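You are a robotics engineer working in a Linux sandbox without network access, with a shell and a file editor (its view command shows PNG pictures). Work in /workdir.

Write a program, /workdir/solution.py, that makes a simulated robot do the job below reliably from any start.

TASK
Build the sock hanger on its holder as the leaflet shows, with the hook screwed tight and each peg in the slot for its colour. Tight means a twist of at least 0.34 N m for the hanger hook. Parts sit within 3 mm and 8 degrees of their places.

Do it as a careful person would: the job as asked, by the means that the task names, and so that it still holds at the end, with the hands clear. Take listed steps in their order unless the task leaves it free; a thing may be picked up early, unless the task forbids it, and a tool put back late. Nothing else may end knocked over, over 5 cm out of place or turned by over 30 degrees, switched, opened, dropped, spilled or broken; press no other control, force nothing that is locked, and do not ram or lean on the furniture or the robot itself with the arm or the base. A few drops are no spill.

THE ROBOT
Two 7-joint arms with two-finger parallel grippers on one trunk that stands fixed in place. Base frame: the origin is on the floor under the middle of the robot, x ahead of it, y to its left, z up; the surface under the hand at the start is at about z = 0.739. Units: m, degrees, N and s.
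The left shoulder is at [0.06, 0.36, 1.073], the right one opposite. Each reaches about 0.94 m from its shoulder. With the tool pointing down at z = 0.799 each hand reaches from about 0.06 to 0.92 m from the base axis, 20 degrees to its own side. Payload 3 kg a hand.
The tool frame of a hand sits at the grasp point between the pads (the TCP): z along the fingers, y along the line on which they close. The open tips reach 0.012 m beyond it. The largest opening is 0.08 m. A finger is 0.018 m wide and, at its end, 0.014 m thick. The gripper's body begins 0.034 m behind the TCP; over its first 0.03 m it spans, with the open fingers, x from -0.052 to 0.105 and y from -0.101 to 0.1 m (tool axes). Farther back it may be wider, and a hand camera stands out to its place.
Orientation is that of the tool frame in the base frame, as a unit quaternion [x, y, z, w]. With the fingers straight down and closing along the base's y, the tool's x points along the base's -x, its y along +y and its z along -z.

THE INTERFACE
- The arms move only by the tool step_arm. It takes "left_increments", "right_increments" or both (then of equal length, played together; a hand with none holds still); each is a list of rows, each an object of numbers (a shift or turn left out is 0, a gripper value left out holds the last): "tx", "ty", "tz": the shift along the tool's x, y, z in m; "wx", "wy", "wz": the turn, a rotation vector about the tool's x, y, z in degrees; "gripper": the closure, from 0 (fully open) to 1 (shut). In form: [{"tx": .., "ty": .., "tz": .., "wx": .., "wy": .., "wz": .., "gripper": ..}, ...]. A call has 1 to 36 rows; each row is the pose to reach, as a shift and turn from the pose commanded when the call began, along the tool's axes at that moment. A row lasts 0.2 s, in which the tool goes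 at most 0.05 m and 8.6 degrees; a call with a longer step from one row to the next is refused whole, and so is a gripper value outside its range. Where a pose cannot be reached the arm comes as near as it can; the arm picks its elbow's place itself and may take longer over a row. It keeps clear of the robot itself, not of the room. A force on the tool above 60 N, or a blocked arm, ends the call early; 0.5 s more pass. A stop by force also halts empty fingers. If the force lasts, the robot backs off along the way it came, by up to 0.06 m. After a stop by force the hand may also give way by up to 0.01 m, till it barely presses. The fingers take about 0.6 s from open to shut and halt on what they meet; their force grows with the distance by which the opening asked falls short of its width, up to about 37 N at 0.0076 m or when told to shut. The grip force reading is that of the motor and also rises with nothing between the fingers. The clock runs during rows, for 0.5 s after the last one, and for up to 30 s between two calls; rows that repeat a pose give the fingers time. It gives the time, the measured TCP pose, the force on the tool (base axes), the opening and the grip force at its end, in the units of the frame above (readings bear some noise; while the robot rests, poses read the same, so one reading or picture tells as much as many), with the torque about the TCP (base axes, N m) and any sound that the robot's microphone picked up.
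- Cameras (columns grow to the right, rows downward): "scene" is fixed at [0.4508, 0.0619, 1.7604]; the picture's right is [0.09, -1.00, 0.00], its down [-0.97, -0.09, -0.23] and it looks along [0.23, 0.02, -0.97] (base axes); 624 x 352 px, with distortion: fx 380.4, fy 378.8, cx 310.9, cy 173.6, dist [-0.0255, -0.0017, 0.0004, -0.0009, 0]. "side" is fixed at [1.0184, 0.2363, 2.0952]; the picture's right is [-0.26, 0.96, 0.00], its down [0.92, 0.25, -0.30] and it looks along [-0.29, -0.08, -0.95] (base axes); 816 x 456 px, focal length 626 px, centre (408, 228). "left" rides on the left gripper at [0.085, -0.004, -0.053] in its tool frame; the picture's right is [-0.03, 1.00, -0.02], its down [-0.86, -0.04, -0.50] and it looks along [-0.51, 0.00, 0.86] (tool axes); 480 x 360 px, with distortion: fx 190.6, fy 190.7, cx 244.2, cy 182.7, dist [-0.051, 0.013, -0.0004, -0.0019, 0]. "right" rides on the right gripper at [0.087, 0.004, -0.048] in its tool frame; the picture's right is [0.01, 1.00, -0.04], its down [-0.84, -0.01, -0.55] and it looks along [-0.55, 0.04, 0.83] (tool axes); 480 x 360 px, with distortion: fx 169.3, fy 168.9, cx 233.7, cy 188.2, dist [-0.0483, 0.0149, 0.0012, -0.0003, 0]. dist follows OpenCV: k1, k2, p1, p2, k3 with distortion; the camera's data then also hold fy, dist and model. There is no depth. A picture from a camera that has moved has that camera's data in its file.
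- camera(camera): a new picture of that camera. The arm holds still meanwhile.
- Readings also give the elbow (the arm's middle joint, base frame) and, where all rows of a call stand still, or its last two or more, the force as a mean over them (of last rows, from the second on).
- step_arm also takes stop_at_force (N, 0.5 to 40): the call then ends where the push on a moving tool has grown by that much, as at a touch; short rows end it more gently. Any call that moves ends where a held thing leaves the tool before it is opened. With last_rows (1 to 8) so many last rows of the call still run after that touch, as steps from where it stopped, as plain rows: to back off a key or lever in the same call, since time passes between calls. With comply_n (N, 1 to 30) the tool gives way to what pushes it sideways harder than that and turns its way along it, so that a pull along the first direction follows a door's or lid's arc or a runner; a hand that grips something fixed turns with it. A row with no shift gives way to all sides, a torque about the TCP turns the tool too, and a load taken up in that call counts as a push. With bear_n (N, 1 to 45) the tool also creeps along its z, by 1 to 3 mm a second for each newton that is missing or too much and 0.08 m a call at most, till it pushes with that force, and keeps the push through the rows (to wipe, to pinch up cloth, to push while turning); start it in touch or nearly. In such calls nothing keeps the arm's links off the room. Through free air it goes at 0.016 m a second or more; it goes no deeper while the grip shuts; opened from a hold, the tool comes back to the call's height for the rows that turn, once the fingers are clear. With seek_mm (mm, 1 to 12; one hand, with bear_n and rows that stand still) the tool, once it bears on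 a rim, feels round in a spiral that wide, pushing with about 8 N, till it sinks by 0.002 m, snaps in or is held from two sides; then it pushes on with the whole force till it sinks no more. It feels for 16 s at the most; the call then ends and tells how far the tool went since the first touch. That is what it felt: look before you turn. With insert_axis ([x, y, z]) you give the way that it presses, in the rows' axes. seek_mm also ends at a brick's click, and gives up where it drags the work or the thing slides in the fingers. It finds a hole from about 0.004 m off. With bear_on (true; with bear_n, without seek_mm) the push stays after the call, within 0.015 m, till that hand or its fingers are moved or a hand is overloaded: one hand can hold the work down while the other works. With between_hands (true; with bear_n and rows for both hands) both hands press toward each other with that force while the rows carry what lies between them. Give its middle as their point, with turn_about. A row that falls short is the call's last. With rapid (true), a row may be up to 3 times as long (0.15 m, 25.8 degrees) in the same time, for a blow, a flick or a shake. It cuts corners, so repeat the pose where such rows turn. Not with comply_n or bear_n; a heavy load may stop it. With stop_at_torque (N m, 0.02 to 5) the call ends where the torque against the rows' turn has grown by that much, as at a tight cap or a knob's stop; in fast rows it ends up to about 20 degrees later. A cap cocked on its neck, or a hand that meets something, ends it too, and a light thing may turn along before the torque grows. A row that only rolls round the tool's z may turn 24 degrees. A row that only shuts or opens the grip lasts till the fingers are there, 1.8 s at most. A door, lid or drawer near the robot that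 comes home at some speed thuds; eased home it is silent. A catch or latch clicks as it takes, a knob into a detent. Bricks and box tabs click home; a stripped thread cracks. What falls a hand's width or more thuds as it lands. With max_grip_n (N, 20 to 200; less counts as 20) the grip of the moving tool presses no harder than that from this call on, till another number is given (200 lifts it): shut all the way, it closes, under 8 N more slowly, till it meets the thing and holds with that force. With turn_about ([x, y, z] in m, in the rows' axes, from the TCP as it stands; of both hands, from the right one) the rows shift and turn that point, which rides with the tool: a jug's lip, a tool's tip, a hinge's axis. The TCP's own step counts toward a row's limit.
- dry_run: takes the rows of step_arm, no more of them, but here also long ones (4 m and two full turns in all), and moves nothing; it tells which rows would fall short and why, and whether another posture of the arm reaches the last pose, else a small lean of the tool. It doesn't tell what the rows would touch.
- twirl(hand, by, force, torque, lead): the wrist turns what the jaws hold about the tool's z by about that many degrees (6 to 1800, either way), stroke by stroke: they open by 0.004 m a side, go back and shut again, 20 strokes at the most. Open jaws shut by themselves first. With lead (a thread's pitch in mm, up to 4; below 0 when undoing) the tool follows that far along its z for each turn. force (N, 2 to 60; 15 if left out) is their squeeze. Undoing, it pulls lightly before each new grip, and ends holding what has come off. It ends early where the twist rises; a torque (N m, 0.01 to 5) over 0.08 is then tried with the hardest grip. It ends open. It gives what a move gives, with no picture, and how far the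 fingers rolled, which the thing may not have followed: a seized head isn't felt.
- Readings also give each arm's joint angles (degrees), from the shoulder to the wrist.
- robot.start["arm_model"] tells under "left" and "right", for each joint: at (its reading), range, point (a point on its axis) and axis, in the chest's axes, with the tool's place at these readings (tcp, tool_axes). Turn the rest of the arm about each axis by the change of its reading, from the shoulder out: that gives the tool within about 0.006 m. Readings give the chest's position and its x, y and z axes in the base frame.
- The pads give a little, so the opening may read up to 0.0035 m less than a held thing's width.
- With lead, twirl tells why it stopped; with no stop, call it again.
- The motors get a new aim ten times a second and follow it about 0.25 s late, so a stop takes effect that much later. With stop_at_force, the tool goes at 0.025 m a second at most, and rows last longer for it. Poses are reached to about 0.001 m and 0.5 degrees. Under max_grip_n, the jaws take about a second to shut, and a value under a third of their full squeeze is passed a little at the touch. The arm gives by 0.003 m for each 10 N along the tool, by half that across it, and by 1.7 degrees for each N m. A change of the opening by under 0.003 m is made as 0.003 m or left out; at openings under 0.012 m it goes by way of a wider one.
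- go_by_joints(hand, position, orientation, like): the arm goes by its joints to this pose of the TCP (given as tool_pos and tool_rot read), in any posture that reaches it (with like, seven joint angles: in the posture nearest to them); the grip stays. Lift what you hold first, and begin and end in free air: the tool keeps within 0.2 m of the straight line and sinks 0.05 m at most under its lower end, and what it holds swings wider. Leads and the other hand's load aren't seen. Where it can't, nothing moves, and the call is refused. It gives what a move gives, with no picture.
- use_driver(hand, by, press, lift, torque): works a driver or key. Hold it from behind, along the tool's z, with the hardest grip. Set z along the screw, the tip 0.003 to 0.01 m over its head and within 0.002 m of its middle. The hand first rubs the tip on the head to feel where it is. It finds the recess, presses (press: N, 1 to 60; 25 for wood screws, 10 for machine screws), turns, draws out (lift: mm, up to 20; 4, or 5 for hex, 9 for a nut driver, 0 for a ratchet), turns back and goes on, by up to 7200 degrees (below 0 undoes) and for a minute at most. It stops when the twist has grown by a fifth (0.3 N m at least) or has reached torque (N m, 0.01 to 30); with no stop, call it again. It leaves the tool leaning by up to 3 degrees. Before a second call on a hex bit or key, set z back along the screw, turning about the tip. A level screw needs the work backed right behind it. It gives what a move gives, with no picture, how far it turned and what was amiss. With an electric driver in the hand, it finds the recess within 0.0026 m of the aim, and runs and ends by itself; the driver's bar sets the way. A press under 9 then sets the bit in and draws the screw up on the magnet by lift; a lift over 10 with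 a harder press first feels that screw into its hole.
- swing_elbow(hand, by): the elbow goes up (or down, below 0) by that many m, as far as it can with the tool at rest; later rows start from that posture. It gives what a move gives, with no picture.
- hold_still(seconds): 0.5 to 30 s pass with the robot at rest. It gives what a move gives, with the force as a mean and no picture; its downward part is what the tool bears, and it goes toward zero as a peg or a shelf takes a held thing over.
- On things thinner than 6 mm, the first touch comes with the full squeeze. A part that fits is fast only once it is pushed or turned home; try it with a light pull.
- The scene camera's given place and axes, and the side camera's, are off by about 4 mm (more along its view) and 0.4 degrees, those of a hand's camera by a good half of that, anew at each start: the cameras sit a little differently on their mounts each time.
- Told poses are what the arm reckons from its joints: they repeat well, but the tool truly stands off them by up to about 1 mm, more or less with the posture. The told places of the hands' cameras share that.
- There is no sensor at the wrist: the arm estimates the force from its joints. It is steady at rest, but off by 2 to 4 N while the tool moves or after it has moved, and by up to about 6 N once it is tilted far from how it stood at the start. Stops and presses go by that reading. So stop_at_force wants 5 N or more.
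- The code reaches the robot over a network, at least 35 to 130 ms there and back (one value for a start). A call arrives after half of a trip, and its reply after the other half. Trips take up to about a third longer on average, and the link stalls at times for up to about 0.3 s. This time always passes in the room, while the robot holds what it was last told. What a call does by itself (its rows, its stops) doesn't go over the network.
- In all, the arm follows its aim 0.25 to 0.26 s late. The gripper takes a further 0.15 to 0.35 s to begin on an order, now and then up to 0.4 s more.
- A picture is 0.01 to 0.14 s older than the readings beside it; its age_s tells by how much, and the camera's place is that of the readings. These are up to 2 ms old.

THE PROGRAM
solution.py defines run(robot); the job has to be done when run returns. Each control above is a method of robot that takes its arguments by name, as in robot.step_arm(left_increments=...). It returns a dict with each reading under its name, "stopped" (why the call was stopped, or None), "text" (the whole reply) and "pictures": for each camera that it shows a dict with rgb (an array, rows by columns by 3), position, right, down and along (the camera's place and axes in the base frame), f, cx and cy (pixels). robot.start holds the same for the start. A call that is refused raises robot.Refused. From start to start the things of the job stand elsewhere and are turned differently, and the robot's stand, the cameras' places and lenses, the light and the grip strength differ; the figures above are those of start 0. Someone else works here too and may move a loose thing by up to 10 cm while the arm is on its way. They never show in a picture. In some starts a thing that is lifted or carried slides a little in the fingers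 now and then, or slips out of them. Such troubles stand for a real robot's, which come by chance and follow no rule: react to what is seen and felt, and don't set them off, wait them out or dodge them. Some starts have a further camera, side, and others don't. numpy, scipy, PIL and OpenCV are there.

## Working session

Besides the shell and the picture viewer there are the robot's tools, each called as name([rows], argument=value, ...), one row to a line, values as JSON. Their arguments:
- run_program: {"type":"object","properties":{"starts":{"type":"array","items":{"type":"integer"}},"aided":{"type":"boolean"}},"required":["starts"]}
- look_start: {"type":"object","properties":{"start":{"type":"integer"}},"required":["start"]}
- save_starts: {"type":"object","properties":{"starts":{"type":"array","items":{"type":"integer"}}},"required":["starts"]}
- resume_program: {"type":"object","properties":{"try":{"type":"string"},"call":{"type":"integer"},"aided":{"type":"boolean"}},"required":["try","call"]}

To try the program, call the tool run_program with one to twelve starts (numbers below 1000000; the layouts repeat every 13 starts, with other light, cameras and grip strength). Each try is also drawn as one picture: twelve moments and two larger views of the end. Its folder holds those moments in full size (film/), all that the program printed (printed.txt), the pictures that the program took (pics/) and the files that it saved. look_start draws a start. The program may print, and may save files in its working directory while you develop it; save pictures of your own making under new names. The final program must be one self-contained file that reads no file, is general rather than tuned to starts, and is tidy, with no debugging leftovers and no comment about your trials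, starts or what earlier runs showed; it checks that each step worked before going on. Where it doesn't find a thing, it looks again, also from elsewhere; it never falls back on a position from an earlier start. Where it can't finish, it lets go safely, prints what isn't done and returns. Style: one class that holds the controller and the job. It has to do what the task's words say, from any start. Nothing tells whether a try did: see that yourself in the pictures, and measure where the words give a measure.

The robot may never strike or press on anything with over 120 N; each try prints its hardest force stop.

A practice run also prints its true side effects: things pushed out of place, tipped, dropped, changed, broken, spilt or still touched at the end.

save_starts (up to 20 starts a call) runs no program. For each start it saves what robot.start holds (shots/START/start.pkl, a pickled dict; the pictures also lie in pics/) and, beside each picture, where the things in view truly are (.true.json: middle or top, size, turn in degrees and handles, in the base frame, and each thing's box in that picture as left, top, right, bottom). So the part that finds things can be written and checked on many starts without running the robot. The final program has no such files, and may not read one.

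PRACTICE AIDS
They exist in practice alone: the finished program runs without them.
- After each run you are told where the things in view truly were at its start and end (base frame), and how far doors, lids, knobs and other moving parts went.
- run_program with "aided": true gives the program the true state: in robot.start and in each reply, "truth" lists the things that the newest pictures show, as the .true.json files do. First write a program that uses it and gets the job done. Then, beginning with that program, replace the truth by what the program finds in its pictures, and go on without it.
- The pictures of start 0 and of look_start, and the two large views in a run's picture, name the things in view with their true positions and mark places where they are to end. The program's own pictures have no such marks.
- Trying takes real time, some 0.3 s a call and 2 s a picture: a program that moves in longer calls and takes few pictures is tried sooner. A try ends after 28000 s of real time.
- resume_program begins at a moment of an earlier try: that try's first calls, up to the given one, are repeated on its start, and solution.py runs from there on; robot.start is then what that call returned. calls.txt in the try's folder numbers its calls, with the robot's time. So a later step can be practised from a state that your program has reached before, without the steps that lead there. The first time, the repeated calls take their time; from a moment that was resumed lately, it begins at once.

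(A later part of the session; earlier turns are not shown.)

View /workdir/runs/002_start6/pics/000_scene.png

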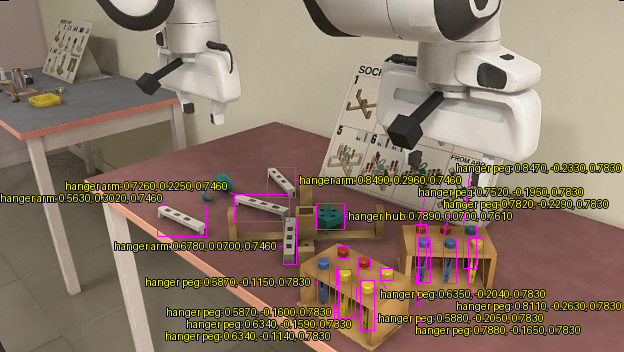

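```bash
cd /workdir; mkdir -p dev; cat > dev/base.py <<'EOF'
import numpy as np, cv2, pickle
from scipy.spatial.transform import Rotation as Rot

def down(yaw=0.0, pitch=0.0, roll=0.0):
    """fingers down; yaw about the base z; pitch>0 points the fingers forward"""
    R0=np.array([[-1,0,0],[0,1,0],[0,0,-1.0]])
    return Rot.from_euler('z',yaw,degrees=True).as_matrix()@Rot.from_euler('y',-pitch,degrees=True).as_matrix()@Rot.from_euler('x',roll,degrees=True).as_matrix()@R0

class B:
    def __init__(s,robot):
        s.robot=robot; s.r=robot.start; s.n=0
        s.cmd={h:s.pose(h) for h in('left','right')}
    def pose(s,h):
        return np.array(s.r[h+'_tool_pos']),Rot.from_quat(s.r[h+'_tool_rot']).as_matrix()
    def move(s,h,p=None,R=None,grip=None,step=0.04,ang=8,hold=0,**kw):
        p0,R0=s.cmd[h]
        p=p0 if p is None else np.array(p,float); R=R0 if R is None else R
        t=R0.T@(p-p0); w=Rot.from_matrix(R0.T@R).as_rotvec(degrees=True)
        n=max(1,int(np.ceil(max(np.linalg.norm(t)/step,np.linalg.norm(w)/ang))))
        n=min(n,36-hold)
        rows=[]
        for i in list(range(1,n+1))+[n]*hold:
            row=dict(zip(('tx','ty','tz','wx','wy','wz'),map(float,np.r_[t,w]*i/n)))
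            if grip is not None: row['gripper']=float(np.clip(1-grip/0.08,0,1))
            rows.append(row)
        s.r=s.robot.step_arm(**{h+'_increments':rows},**kw)
        pm,Rm=s.pose(h)
        e=pm-p; ea=Rot.from_matrix(Rm@R.T).as_rotvec(degrees=True)
        print(h,'move',np.round(p,4),'err',np.round(e*1000,1),np.round(ea,2),'F',s.r[h+'_ft_force'],'w',s.r[h+'_grip_width'],s.r[h+'_gripper_force'],s.r['stopped'],s.r[h+'_joint angles'],s.r['time_s'],list(s.r['pictures']))
        s.cmd[h]=(pm,Rm) if s.r['stopped'] or np.linalg.norm(e)>0.005 or np.linalg.norm(ea)>2 else (p,R)
        return s.r
    def pic(s,cam,name=None):
        s.r=s.robot.camera(camera=cam)
        pic=s.r['pictures'][cam]
        d=dict(pic); d['r']={k:v for k,v in s.r.items() if k!='pictures'}
        pickle.dump(d,open(f'p{s.n:03d}_{name or cam}.pkl','wb')); s.n+=1
        return pic
    def look(s,h,target,dist,yaw,pitch,name=None):
        R=down(yaw,pitch)
        cam=np.array([0.085,0,-0.05]); al=np.array([-0.52,0,0.855])
        p=np.array(target)-R@(cam+al*dist)
        s.move(h,p,R); return s.pic(h,name)
EOF
cat > dev/e1.py <<'EOF'
def run(robot):
    b=B(robot)
    print([m for m in dir(robot) if not m.startswith('_')])
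    b.move('right',[0.45,-0.4,1.05])
    print(b.r)
    L=[1.07,0.17,0.85]
    b.look('left',L,0.30,0,25,'leaf')
    print({k:v for k,v in b.r.items() if k!='pictures'})
    for dz,dx in((0.05,0.03),(-0.04,-0.03)):
        for dy in(0.12,0,-0.12):
            b.look('left',np.array(L)+[dx,dy,dz],0.19,0,20,'leaf')
    b.move('left',[0.7,0.2,0.98],down())
    b.look('left',[0.749,0.234,0.77],0.16,0,0,'hub')
    b.look('left',[0.749,0.234,0.77],0.18,-40,25,'hub')
    b.look('left',[0.72,0.52,0.76],0.16,0,0,'hook')
    b.look('left',[0.72,0.52,0.76],0.16,0,25,'hook')
    b.look('left',[0.687,0.351,0.75],0.16,19,30,'arm')
    b.look('left',[0.687,0.351,0.75],0.17,19,-25,'arm')
    b.move('left',[0.7,0.2,0.98],down())
    b.look('left',[0.71,0.08,0.80],0.18,0,-25,'holder')
    b.look('left',[0.71,0.08,0.80],0.22,0,20,'holder')
    b.move('left',[0.5,0.4,1.05],down())
    b.look('right',[0.62,-0.13,0.82],0.17,0,-25,'rack')
    b.look('right',[0.61,-0.13,0.79],0.19,0,25,'rack')
    b.look('right',[0.60,-0.13,0.79],0.18,0,45,'rack')
EOF
cat dev/base.py dev/e1.py > solution.py
```

```text
(no output)
```

run_program(starts=[0], aided=true)

```text
start 0: the program ran to its end; ended at 40 s after 40 calls; force stops 0; side effects: none; picture: runs/003_start0/film.png
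truly, at the start (base frame, m): hanger hub middle [0.749, 0.234, 0.765], turned -135.0 degrees; hanger arm middle [0.534, 0.34, 0.75], turned -63.0 degrees; hanger arm middle [0.687, 0.351, 0.75], turned -71.0 degrees; hanger arm middle [0.811, 0.422, 0.75], turned -56.0 degrees; hanger arm middle [0.625, 0.178, 0.75], turned 76.0 degrees; hanger peg middle [0.604, -0.134, 0.786], turned 95.0 degrees; hanger peg middle [0.652, -0.173, 0.786], turned 95.0 degrees; hanger peg middle [0.814, -0.14, 0.786], turned 97.0 degrees; hanger peg middle [0.645, -0.087, 0.786], turned -86.0 degrees; hanger peg middle [0.853, -0.091, 0.786], turned 97.0 degrees; hanger peg middle [0.6, -0.091, 0.786], turned 95.0 degrees; hanger peg middle [0.803, -0.054, 0.786], turned 97.0 degrees; hanger peg middle [0.859, -0.134, 0.786], turned 97.0 degrees; hanger peg middle [0.649, -0.13, 0.786], turned 95.0 degrees; hanger peg middle [0.848, -0.049, 0.786], turned -79.0 degrees; hanger peg middle [0.608, -0.177, 0.786], turned 92.0 degrees
truly, at the end (base frame, m): hanger hub middle [0.749, 0.234, 0.765], turned -135.0 degrees; hanger arm middle [0.534, 0.34, 0.75], turned -63.0 degrees; hanger arm middle [0.687, 0.351, 0.75], turned -71.0 degrees; hanger arm middle [0.811, 0.422, 0.75], turned -56.0 degrees; hanger arm middle [0.625, 0.178, 0.75], turned 76.0 degrees; hanger peg middle [0.604, -0.134, 0.786], turned 95.0 degrees; hanger peg middle [0.652, -0.173, 0.786], turned 95.0 degrees; hanger peg middle [0.814, -0.14, 0.786], turned 97.0 degrees; hanger peg middle [0.645, -0.087, 0.786], turned -86.0 degrees; hanger peg middle [0.853, -0.091, 0.786], turned 97.0 degrees; hanger peg middle [0.6, -0.091, 0.786], turned 95.0 degrees; hanger peg middle [0.803, -0.054, 0.786], turned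 97.0 degrees; hanger peg middle [0.859, -0.134, 0.786], turned 97.0 degrees; hanger peg middle [0.649, -0.13, 0.786], turned 95.0 degrees; hanger peg middle [0.848, -0.049, 0.786], turned -79.0 degrees; hanger peg middle [0.608, -0.177, 0.786], turned 92.0 degrees
0.0799 0.1 None [12.7, 67.6, 0.2, 29.6, -6.5, 58.6, 15.1] 10.5 []
left move [0.9886 0.05   0.9109] err [-67.2 127.9  86.7] [-0.02 -4.82  0.11] F [1.2, -0.4, 0.3] w 0.0799 0.1 None [13.2, 69.0, -0.9, 27.2, -5.4, 59.7, 14.9] 11.3 []
left move [0.7  0.2  0.98] err [-1.3  0.   0.1] [-0.34  0.   -0.23] F [1.3, -1.3, 1.8] w 0.0799 0.2 None [17.2, 24.1, -3.6, 99.2, 2.1, 56.7, 12.5] 13.5 []
left move [0.7508 0.234  0.8568] err [0.2 0.  0.8] [-0.34  0.23 -0.23] F [0.6, -1.5, 1.9] w 0.0799 0.0 None [13.1, 41.6, -3.4, 89.5, 3.6, 49.2, 8.0] 14.9 []
left move [0.7094 0.2672 0.8605] err [-0.3 -0.7 -0. ] [-0.24  0.1  -0.45] F [1.2, -0.6, 1.6] w 0.0799 0.0 None [-15.9, 32.4, 24.2, 118.1, 12.3, 12.0, -49.4] 16.7 []
left move [0.7218 0.52   0.8468] err [ 0.  -0.2 -0.4] [-0.23  0.34  0.  ] F [0.5, -1.6, 0.3] w 0.0799 0.1 None [-10.0, 39.3, -4.2, 95.6, 3.9, 45.6, -16.0] 18.7 []
left move [0.6849 0.52   0.8394] err [0.2 0.  0.1] [-0.06  0.04 -0.25] F [1.0, 0.0, 0.3] w 0.0799 0.1 None [-24.2, 32.0, 11.3, 121.5, 16.4, 3.1, -32.3] 20.1 []
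left move [0.6474 0.3374 0.8261] err [-0.   0.  -0.1] [-0.13 -0.09 -0.22] F [1.8, -0.3, 0.8] w 0.0799 0.0 None [31.5, 32.6, -20.5, 131.9, 36.1, -9.9, -1.7] 21.9 []
left move [0.7222 0.3631 0.8379] err [0.4 0.1 0.5] [-0.    0.17 -0.26] F [0.3, -1.4, 1.8] w 0.0799 0.1 None [15.1, 55.6, -26.6, 70.1, 27.2, 85.0, 4.1] 24.0 []
left move [0.7  0.2  0.98] err [-0.7  0.9 -0.3] [-0.23  0.34 -0.11] F [1.1, -0.1, 0.4] w 0.0799 0.1 None [40.2, 27.4, -30.5, 98.5, 16.1, 58.6, 4.0] 25.8 []
left move [0.7461 0.08   0.8978] err [-7.4 17.2 11.3] [-0.02 -3.44 -0.11] F [1.3, -1.0, 0.1] w 0.0799 0.1 None [23.9, 71.0, -17.8, 27.2, 22.9, 103.7, 16.0] 27.6 []
left move [0.6351 0.08   0.9197] err [0.1 0.  0.5] [-0.11 -0.04 -0.02] F [2.3, -1.2, 0.9] w 0.0799 0.0 None [56.9, 24.0, -30.2, 120.7, 5.1, 20.8, 26.2] 29.8 []
left move [0.5  0.4  1.05] err [-0.5  0.4 -0.5] [-0.11 -0.34 -0.11] F [1.3, -0.3, 0.9] w 0.0799 0.0 None [40.1, -23.2, -43.1, 139.8, -18.2, 58.6, 9.0] 32.6 []
right move [ 0.6572 -0.13    0.9079] err [ 0.3 -0.9 -0.1] [ 0.11 -0.04 -0.02] F [-1.0, -0.9, 0.9] w 0.0799 0.0 None [16.5, 41.0, 2.9, 80.0, 6.1, 82.8, 17.0] 35.9 []
right move [ 0.55   -0.13    0.8861] err [ 0.  -1.   1.2] [ 0.41 -0.29 -0.26] F [-0.2, -1.4, -0.1] w 0.0799 0.1 None [45.8, 13.9, -24.6, 140.2, -44.7, 5.2, 67.2] 37.9 []
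right move [ 0.5205 -0.13    0.8574] err [ 0.2 -0.2 -0.3] [ 0.04  0.08 -0.11] F [1.0, -1.7, -0.6] w 0.0799 0.0 None [101.2, 57.9, -74.1, 148.5, -36.1, -32.4, 93.5] 40.2 []
```

```bash
cd /workdir; ls runs/003_start0 runs/003_start0/pics; cut -c1-1500 runs/003_start0/printed.txt | head -14; head -5 runs/003_start0/calls.txt | cut -c1-300; cat > dev/mont.py <<'EOF'
import sys,cv2,numpy as np,pickle
# usage: mont.py out cols scale rot files...
out,cols,sc,rot=sys.argv[1],int(sys.argv[2]),float(sys.argv[3]),int(sys.argv[4])
ims=[]
for f in sys.argv[5:]:
    im=pickle.load(open(f,'rb'))['rgb'][...,::-1].copy() if f.endswith('pkl') else cv2.imread(f)
    if rot: im=im[::-1,::-1].copy()
    im=cv2.resize(im,None,fx=sc,fy=sc,interpolation=cv2.INTER_CUBIC if sc>=1 else cv2.INTER_AREA)
    p=f.split('/'); cv2.putText(im,(p[1] if len(p)>2 else '')+' '+p[-1][:-4],(4,14),0,0.45,(0,255,255),1)
    ims.append(im)
H=max(i.shape[0] for i in ims);W=max(i.shape[1] for i in ims)
ims=[np.pad(i,((0,H-i.shape[0]),(0,W-i.shape[1]),(0,0))) for i in ims]
while len(ims)%cols: ims.append(ims[0]*0)
cv2.imwrite(out,np.vstack([np.hstack(ims[i:i+cols]) for i in range(0,len(ims),cols)]))
EOF
python3 dev/mont.py tmp/a.png 2 2 1 $(find runs/003_start0 -name 'p00[0-3]*.pkl'|sort); python3 dev/mont.py tmp/b.png 3 1.4 1 $(find runs/003_start0 -name 'p0*.pkl'|sort|tail -n +8)
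```

```text
runs/003_start0:
calls.txt
film
film.png
p000_leaf.pkl
p001_leaf.pkl
p002_leaf.pkl
p003_leaf.pkl
p004_leaf.pkl
p005_leaf.pkl
p006_leaf.pkl
p007_hub.pkl
p008_hub.pkl
p009_hook.pkl
p010_hook.pkl
p011_arm.pkl
p012_arm.pkl
p013_holder.pkl
p014_holder.pkl
p015_rack.pkl
p016_rack.pkl
p017_rack.pkl
pics
printed.txt
solution.py

runs/003_start0/pics:
000_left.json
000_left.png
000_right.json
000_right.png
000_scene.json
000_scene.png
000_side.json
000_side.png
004_left.json
004_left.png
006_left.json
006_left.png
008_left.json
008_left.png
010_left.json
010_left.png
012_left.json
012_left.png
014_left.json
014_left.png
017_left.json
017_left.png
020_left.json
020_left.png
023_left.json
023_left.png
025_left.json
025_left.png
027_left.json
027_left.png
030_left.json
030_left.png
032_left.json
032_left.png
036_left.json
036_left.png
038_left.json
038_left.png
042_right.json
042_right.png
044_right.json
044_right.png
046_right.json
046_right.png
['Refused', 'start']
right move [ 0.45 -0.4   1.05] err [-0.6 -0.7 -0.6] [0.23 0.   0.11] F [1.0, -1.4, -0.9] w 0.0799 0.0 None [4.1, -26.4, -9.7, 148.5, -4.9, 57.7, -2.1] 2.0 []
{'stopped': None, 'text': "time_s: 2.0\nleft_tool_pos: [0.5282, 0.2355, 1.0207]\nleft_tool_rot: [0.001, 1.0, 0.0, -0.001]\nleft_ft_force: [0.2, -0.6, -0.8]\nleft_wrist_torque: [0.07, 0.11, 0.1]\nleft_grip_width: 0.0799\nleft_gripper_force: 0.0\nleft_joint angles: [8.4, -7.3, 6.4, 134.8, 1.0, 52.5, 14.1]\nleft_elbow: [0.0999, 0.3451, 1.3971]\nright_tool_pos: [0.4494, -0.4007, 1.0494]\nright_tool_rot: [-0.001, 1.0, 0.001, -0.001]\nright_ft_force: [1.0, -1.4, -0.9]\nright_wrist_torque: [0.18, 0.26, 0.24]\nright_grip_width: 0.0799\nright_gripper_force: 0.0\nright_joint angles: [4.1, -26.4, -9.7, 148.5, -4.9, 57.7, -2.1]\nright_elbow: [-0.0062, -0.3791, 1.3919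]\nright joints allow a turn about the tool's z of: [170.0, -250.0]\nchest position: [0.0, 0.0001, 1.0727]\nchest axes: [[1.0, 0.0, -0.0001], [0.0, 1.0, -0.0001], [0.0001, 0.0001, 1.0]]", 'time_s': 2.0, 'left_tool_pos': [0.5282, 0.2355, 1.0207], 'left_tool_rot': [0.001, 1.0, 0.0, -0.001], 'left_ft_force': [0.2, -0.6, -0.8], 'left_wrist_torque': [0.07, 0.11, 0.1], 'left_grip_width': 0.0799, 'left_gripper_force': 0.0, 'left_joint angles': [8.4, -7.3, 6.4, 134.8, 1.0, 52.5, 14.1], 'left_elbow': [0.0999, 0.3451, 1.3971], 'right_tool_pos': [0.4494, -0.4007, 1.0494], 'right_tool_rot': [-0.001, 1.0, 0.001, -0.001], 'right_ft_force': [1.0, -1.4, -0.9], 'right_wrist_torque': [0.18, 0.26, 0.24], 'right_grip_width': 0.0799, 'right_gripper_force': 0.0, 'right_joint angles': [4.1, -26.4, -9.7, 148.5, -4.9, 57.7, -2.1], 'right_elbow': [-0.
left move [0.9184 0.17   1.0071] err [-0.1  1.3  1.4] [-0.05  0.04  0.22] F [1.2, 0.5, 0.7] w 0.0799 0.1 None [12.7, 67.3, 2.4, 28.8, -9.0, 59.9, 16.1] 5.5 []
{'stopped': None, 'text': 'taken', 'taken': '', 'truth': [{'name': 'hanger hub', 'centre': [0.749, 0.234, 0.765], 'size': [0.051, 0.051, 0.052], 'yaw': -135.0, 'tilt': 0, 'foot_top_z': [0.739, 0.79]}, {'name': 'hanger arm', 'centre': [0.534, 0.34, 0.75], 'size': [0.139, 0.021, 0.023], 'yaw': -63.0, 'tilt': 0, 'foot_top_z': [0.739, 0.761]}, {'name': 'hanger arm', 'centre': [0.687, 0.351, 0.75], 'size': [0.139, 0.021, 0.023], 'yaw': -71.0, 'tilt': 0, 'foot_top_z': [0.739, 0.761]}, {'name': 'hanger arm', 'centre': [0.811, 0.422, 0.75], 'size': [0.139, 0.021, 0.023], 'yaw': -56.0, 'tilt': 0, 'foot_top_z': [0.739, 0.761]}, {'name': 'hanger arm', 'centre': [0.625, 0.178, 0.75], 'size': [0.139, 0.021, 0.023], 'yaw': 76.0, 'tilt': 0, 'foot_top_z': [0.739, 0.761]}, {'name': 'hanger peg', 'centre': [0.604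, -0.134, 0.786], 'size': [0.019, 0.019, 0.083], 'yaw': 95.0, 'tilt': 0, 'foot_top_z': [0.744, 0.827]}, {'name': 'hanger peg', 'centre': [0.652, -0.173, 0.786], 'size': [0.019, 0.019, 0.083], 'yaw': 95.0, 'tilt': 0, 'foot_top_z': [0.744, 0.827]}, {'name': 'hanger peg', 'centre': [0.814, -0.14, 0.786], 'size': [0.019, 0.019, 0.083], 'yaw': 97.0, 'tilt': 0, 'foot_top_z': [0.744, 0.827]}, {'name': 'hanger peg', 'centre': [0.645, -0.087, 0.786], 'size': [0.019, 0.019, 0.083], 'yaw': -86.0, 'tilt': 0, 'foot_top_z': [0.744, 0.827]}, {'name': 'hanger peg', 'centre': [0.853, -0.091, 0.786], 'size': [0.019, 0.019, 0.083], 'yaw': 97.0, 'tilt': 0, 'foot_top_z': [0.744, 0.827]}, {'name': 'hanger p
left move [1.0486 0.29   1.0009] err [-130.  -118.2    6.6] [-0.02 -4.96  0.11] F [1.4, -0.1, 1.8] w 0.0799 0.0 None [12.7, 67.8, 2.4, 27.9, -8.9, 60.2, 16.0] 6.3 []
left move [1.0486 0.17   1.0009] err [-129.8    1.3    5.5] [-0.02 -4.96  0.11] F [1.2, -0.1, 1.8] w 0.0799 0.0 None [13.3, 66.9, 0.1, 29.7, -6.7, 59.2, 15.7] 7.9 []
left move [1.0486 0.05   1.0009] err [-129.7  120.7    6.1] [-0.04 -4.96  0.23] F [1.1, -0.4, 1.1] w 0.0799 0.2 None [13.4, 67.3, 0.1, 29.0, -6.7, 59.5, 15.7] 8.9 []
left move [0.9886 0.29   0.9109] err [ -67.1 -110.    90.1] [-0.04 -4.96  0.23] F [1.5, -0.2, 0.7] w 0.0799 0.1 None [12.7, 67.4, 0.2, 29.6, -6.5, 58.7, 15.1] 9.7 []
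left move [0.9886 0.17   0.9109] err [-66.8   9.5  88.2] [-0.02 -4.96  0.11] F [1.7, -0.6, 0.3] w 0.0799 0.1 None [12.7, 67.6, 0.2, 29.6, -6.5, 58.6, 15.1] 10.5 []
left move [0.9886 0.05   0.9109] err [-67.2 127.9  86.7] [-0.02 -4.82  0.11] F [1.2, -0.4, 0.3] w 0.0799 0.1 None [13.2, 69.0, -0.9, 27.2, -5.4, 59.7, 14.9] 11.3 []
left move [0.7  0.2  0.98] err [-1.3  0.   0.1] [-0.34  0.   -0.23] F [1.3, -1.3, 1.8] w 0.0799 0.2 None [17.2, 24.1, -3.6, 99.2, 2.1, 56.7, 12.5] 13.5 []
left move [0.7508 0.234  0.8568] err [0.2 0.  0.8] [-0.34  0.23 -0.23] F [0.6, -1.5, 1.9] w 0.0799 0.0 None [13.1, 41.6, -3.4, 89.5, 3.6, 49.2, 8.0] 14.9 []
left move [0.7094 0.2672 0.8605] err [-0.3 -0.7 -0. ] [-0.24  0.1  -0.45] F [1.2, -0.6, 1.6] w 0.0799 0.0 None [-15.9, 32.4, 24.2, 118.1, 12.3, 12.0, -49.4] 16.7 []
1 2.0 s step_arm
2 5.5 s step_arm
3 5.6 s camera
4 6.3 s step_arm
5 6.4 s camera
```

View /workdir/tmp/a.png

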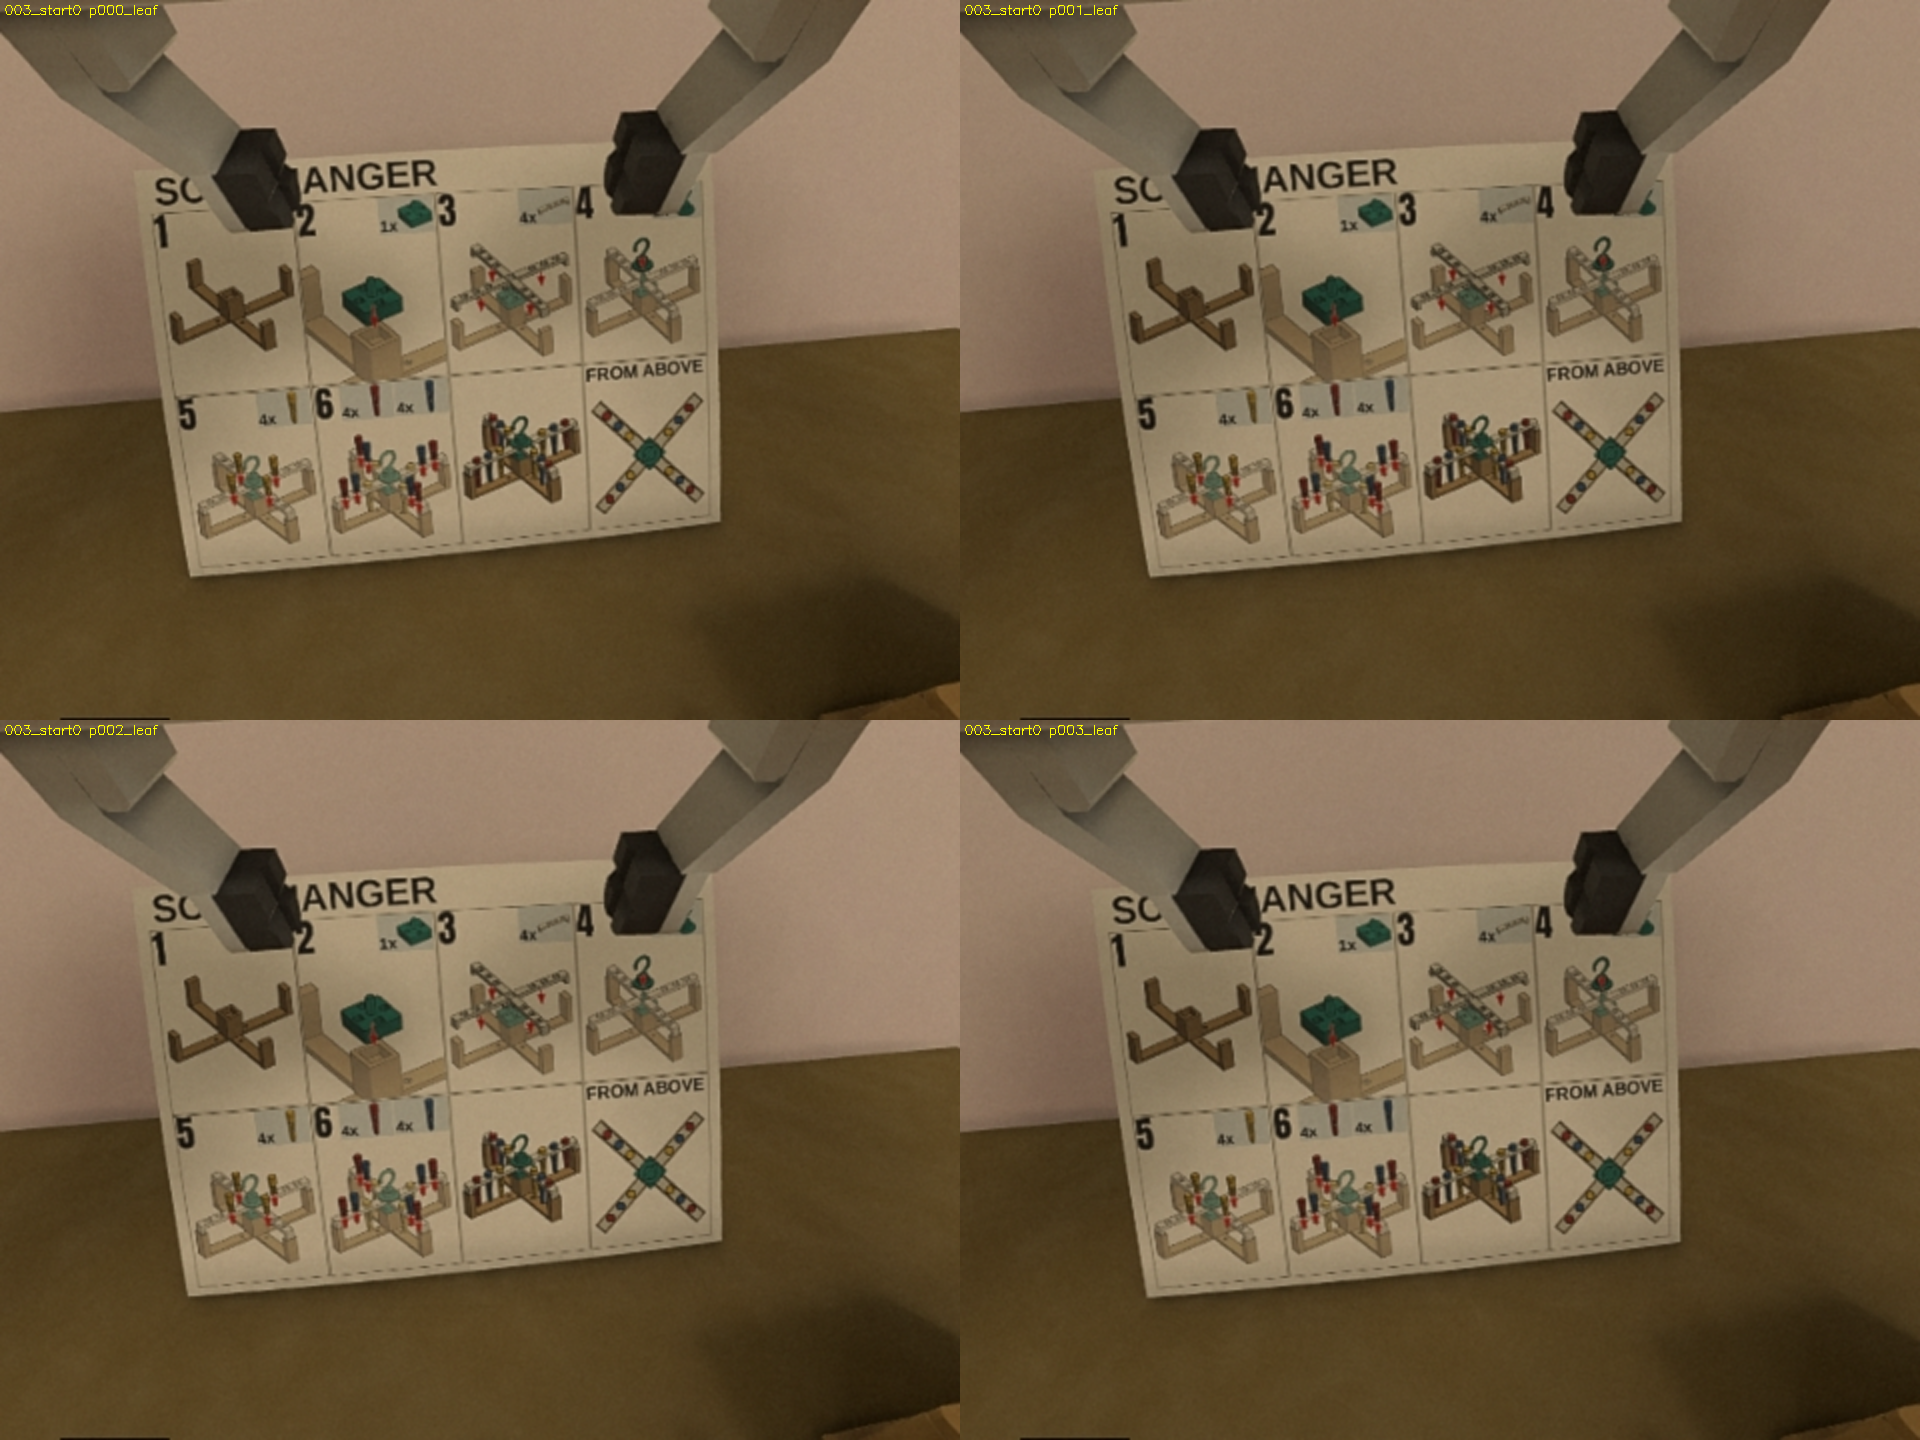

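View /workdir/tmp/b.png

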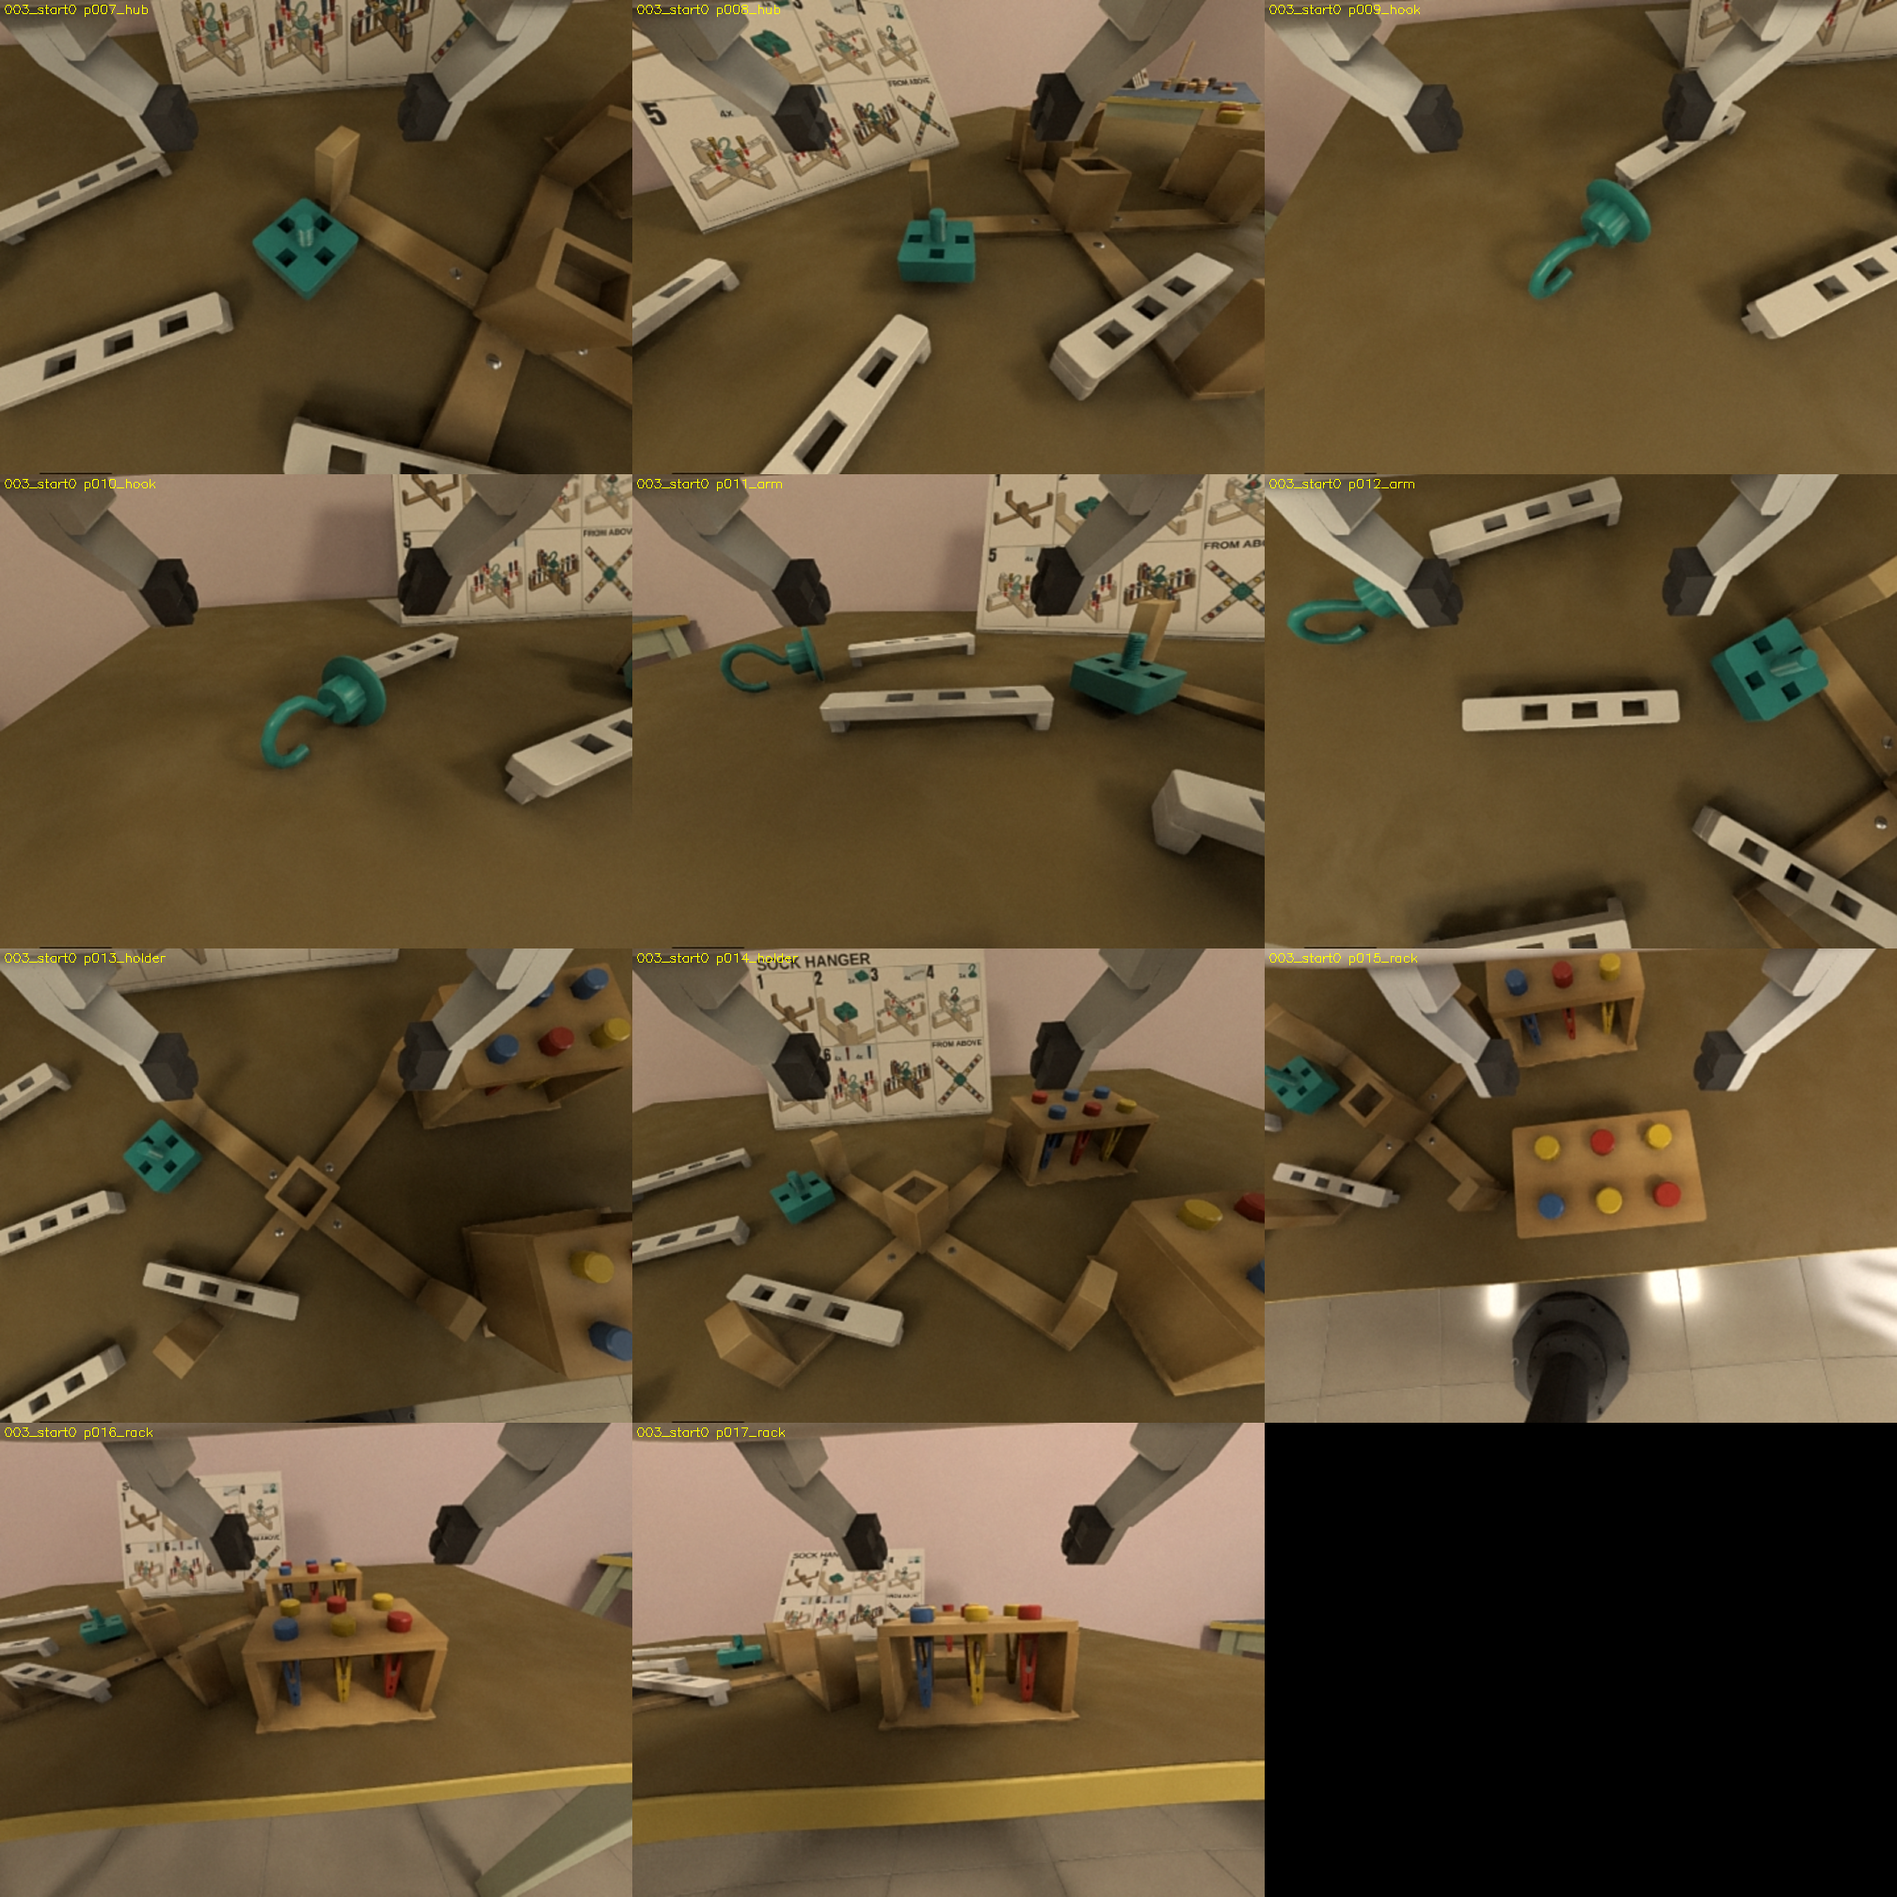

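```bash
cd /workdir; cat > dev/cam.py <<'EOF'
import numpy as np, cv2, pickle
class Cam:
    def __init__(s,pic):
        s.rgb=pic['rgb']; s.p=np.array(pic['position'],float)
        R=np.array([pic['right'],pic['down'],pic['along']],float)
        u,_,vt=np.linalg.svd(R); s.R=u@vt
        s.K=np.array([[pic['f'],0,pic['cx']],[0,pic.get('fy',pic['f']),pic['cy']],[0,0,1.]])
        s.d=np.array(pic.get('dist',np.zeros(5)),float)
    def proj(s,P):
        P=np.asarray(P,float); c=(P-s.p)@s.R.T
        z=np.maximum(c[...,2],1e-4); x=c[...,0]/z; y=c[...,1]/z
        k1,k2,p1,p2,k3=s.d; r2=np.minimum(x*x+y*y,6); g=1+k1*r2+k2*r2**2+k3*r2**3
        xd=x*g+2*p1*x*y+p2*(r2+2*x*x); yd=y*g+p1*(r2+2*y*y)+2*p2*x*y
        return np.stack([s.K[0,0]*xd+s.K[0,2],s.K[1,1]*yd+s.K[1,2]],-1)
    def ray(s,uv):
        uv=np.asarray(uv,float)
        n=cv2.undistortPoints(uv.reshape(-1,1,2),s.K,s.d).reshape(-1,2)
        d=np.c_[n,np.ones(len(n))]@s.R
        return (d/np.linalg.norm(d,axis=1,keepdims=True)).reshape(uv.shape[:-1]+(3,))
    def at(s,uv,z):
        d=s.ray(uv); return s.p+d*((z-s.p[2])/d[...,2:3])
    def plane(s,o,a,b,na,nb,res):
        i,j=np.meshgrid(np.arange(na)-(na-1)/2,np.arange(nb)-(nb-1)/2)
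        P=np.array(o)+res*(i[...,None]*np.array(a)+j[...,None]*np.array(b))
        uv=s.proj(P).astype(np.float32)
        return cv2.remap(s.rgb,uv[...,0],uv[...,1],cv2.INTER_CUBIC)
def load(f): return Cam(pickle.load(open(f,'rb')))
EOF
python3 -c "
import sys; sys.path.insert(0,'dev')
from cam import *
print(cv2.__version__,np.__version__)
import scipy;print(scipy.__version__)
ims=[]
for i in range(20):
    d=pickle.load(open(f'shots/{i}/start.pkl','rb'))
    best=None
    for k in ('scene','side'):
        if k not in d['pictures']: continue
        c=Cam(d['pictures'][k]); o=np.array([1.08,0.15 if i%13<9 else 0,0.85]); n=np.array([-.87,0,.5])
        v=c.p-o; sc=c.K[0,0]**2*(v@n)/np.linalg.norm(v)**3
        if best is None or sc>best[0]: best=(sc,c.plane(o,[0,-1,0],[-.5,0,-.87],480,280,0.0012))
    im=best[1].copy(); cv2.putText(im,str(i),(5,20),0,0.7,(255,255,0),2); ims.append(im)
cv2.imwrite('tmp/a.png',np.vstack([np.hstack(ims[i*4:i*4+4]) for i in range(5)])[...,::-1])
"
```

```text
4.12.0 2.3.5
1.16.1
```

View /workdir/tmp/a.png

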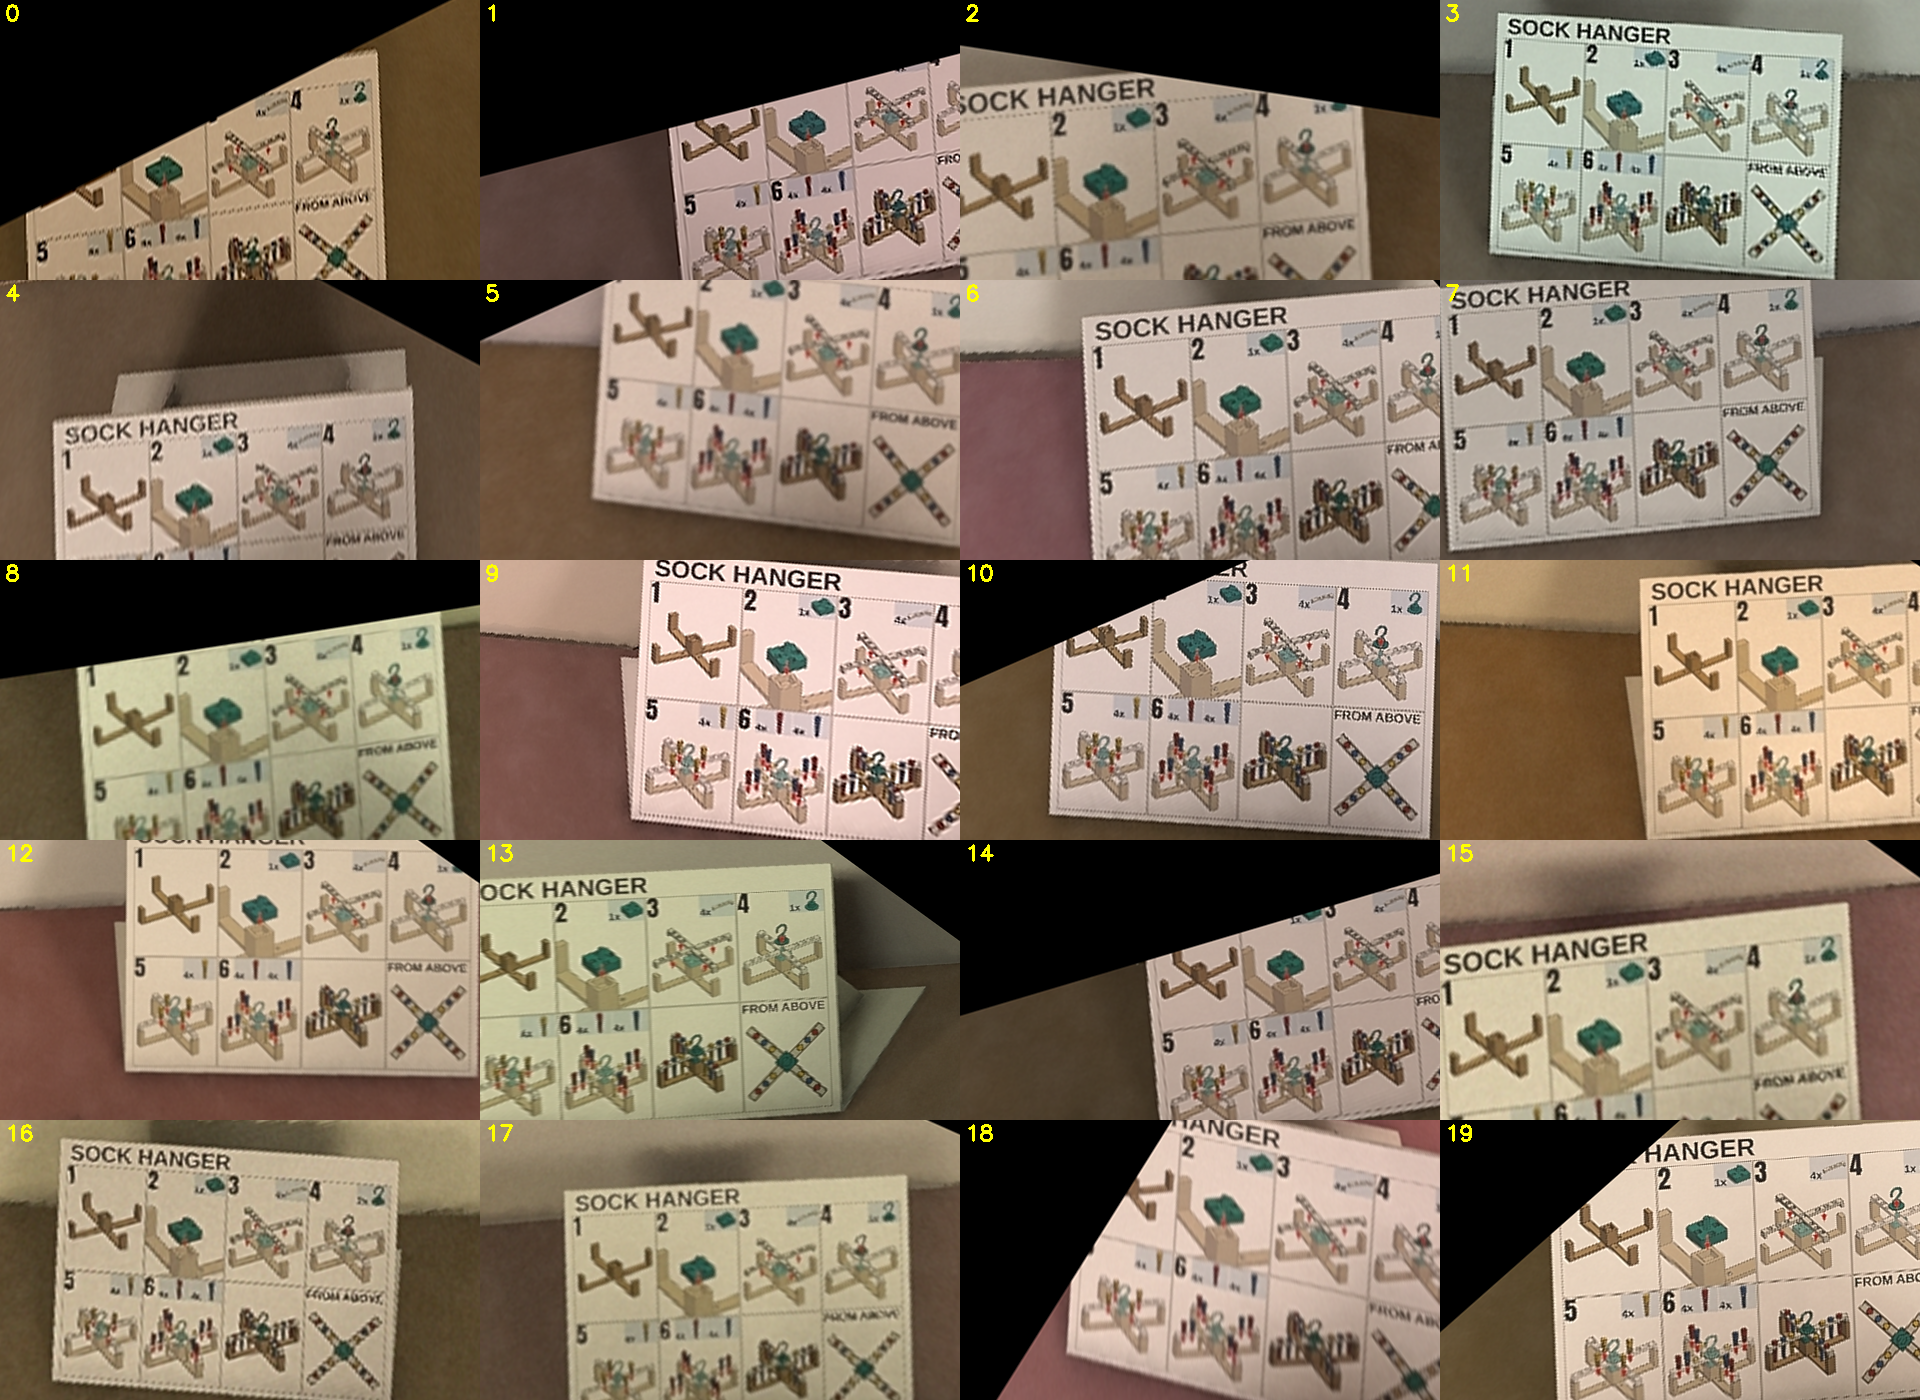

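View /workdir/runs/003_start0/film.png

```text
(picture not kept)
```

```bash
cd /workdir; ls runs/003_start0/film; cat > dev/e2.py <<'EOF'
def run(robot):
    b=B(robot)
    b.move('right',[0.40,-0.55,1.10],down())
    for p in ([0.62,0.42,1.05],[0.62,0.2,1.05],[0.6,0.0,1.05]):
        b.move('left',p,down(0,-10)); b.pic('left')
    b.move('left',[0.40,0.6,1.10],down())
    b.pic('scene')
    for p in ([0.6,0.0,1.05],[0.62,-0.25,1.05]):
        b.move('right',p,down(0,-10)); b.pic('right')
EOF
sed -i "s/^        print(h,'move'/        if s.verbose: print(h,'move'/; s/^class B:/class B:\n    verbose=False/" dev/base.py
cat dev/base.py dev/e2.py > solution.py
```

```text
00_0s.png
01_6s.png
02_6s.png
03_11s.png
04_17s.png
05_17s.png
06_22s.png
07_22s.png
08_28s.png
09_36s.png
10_36s.png
11_40s.png
```

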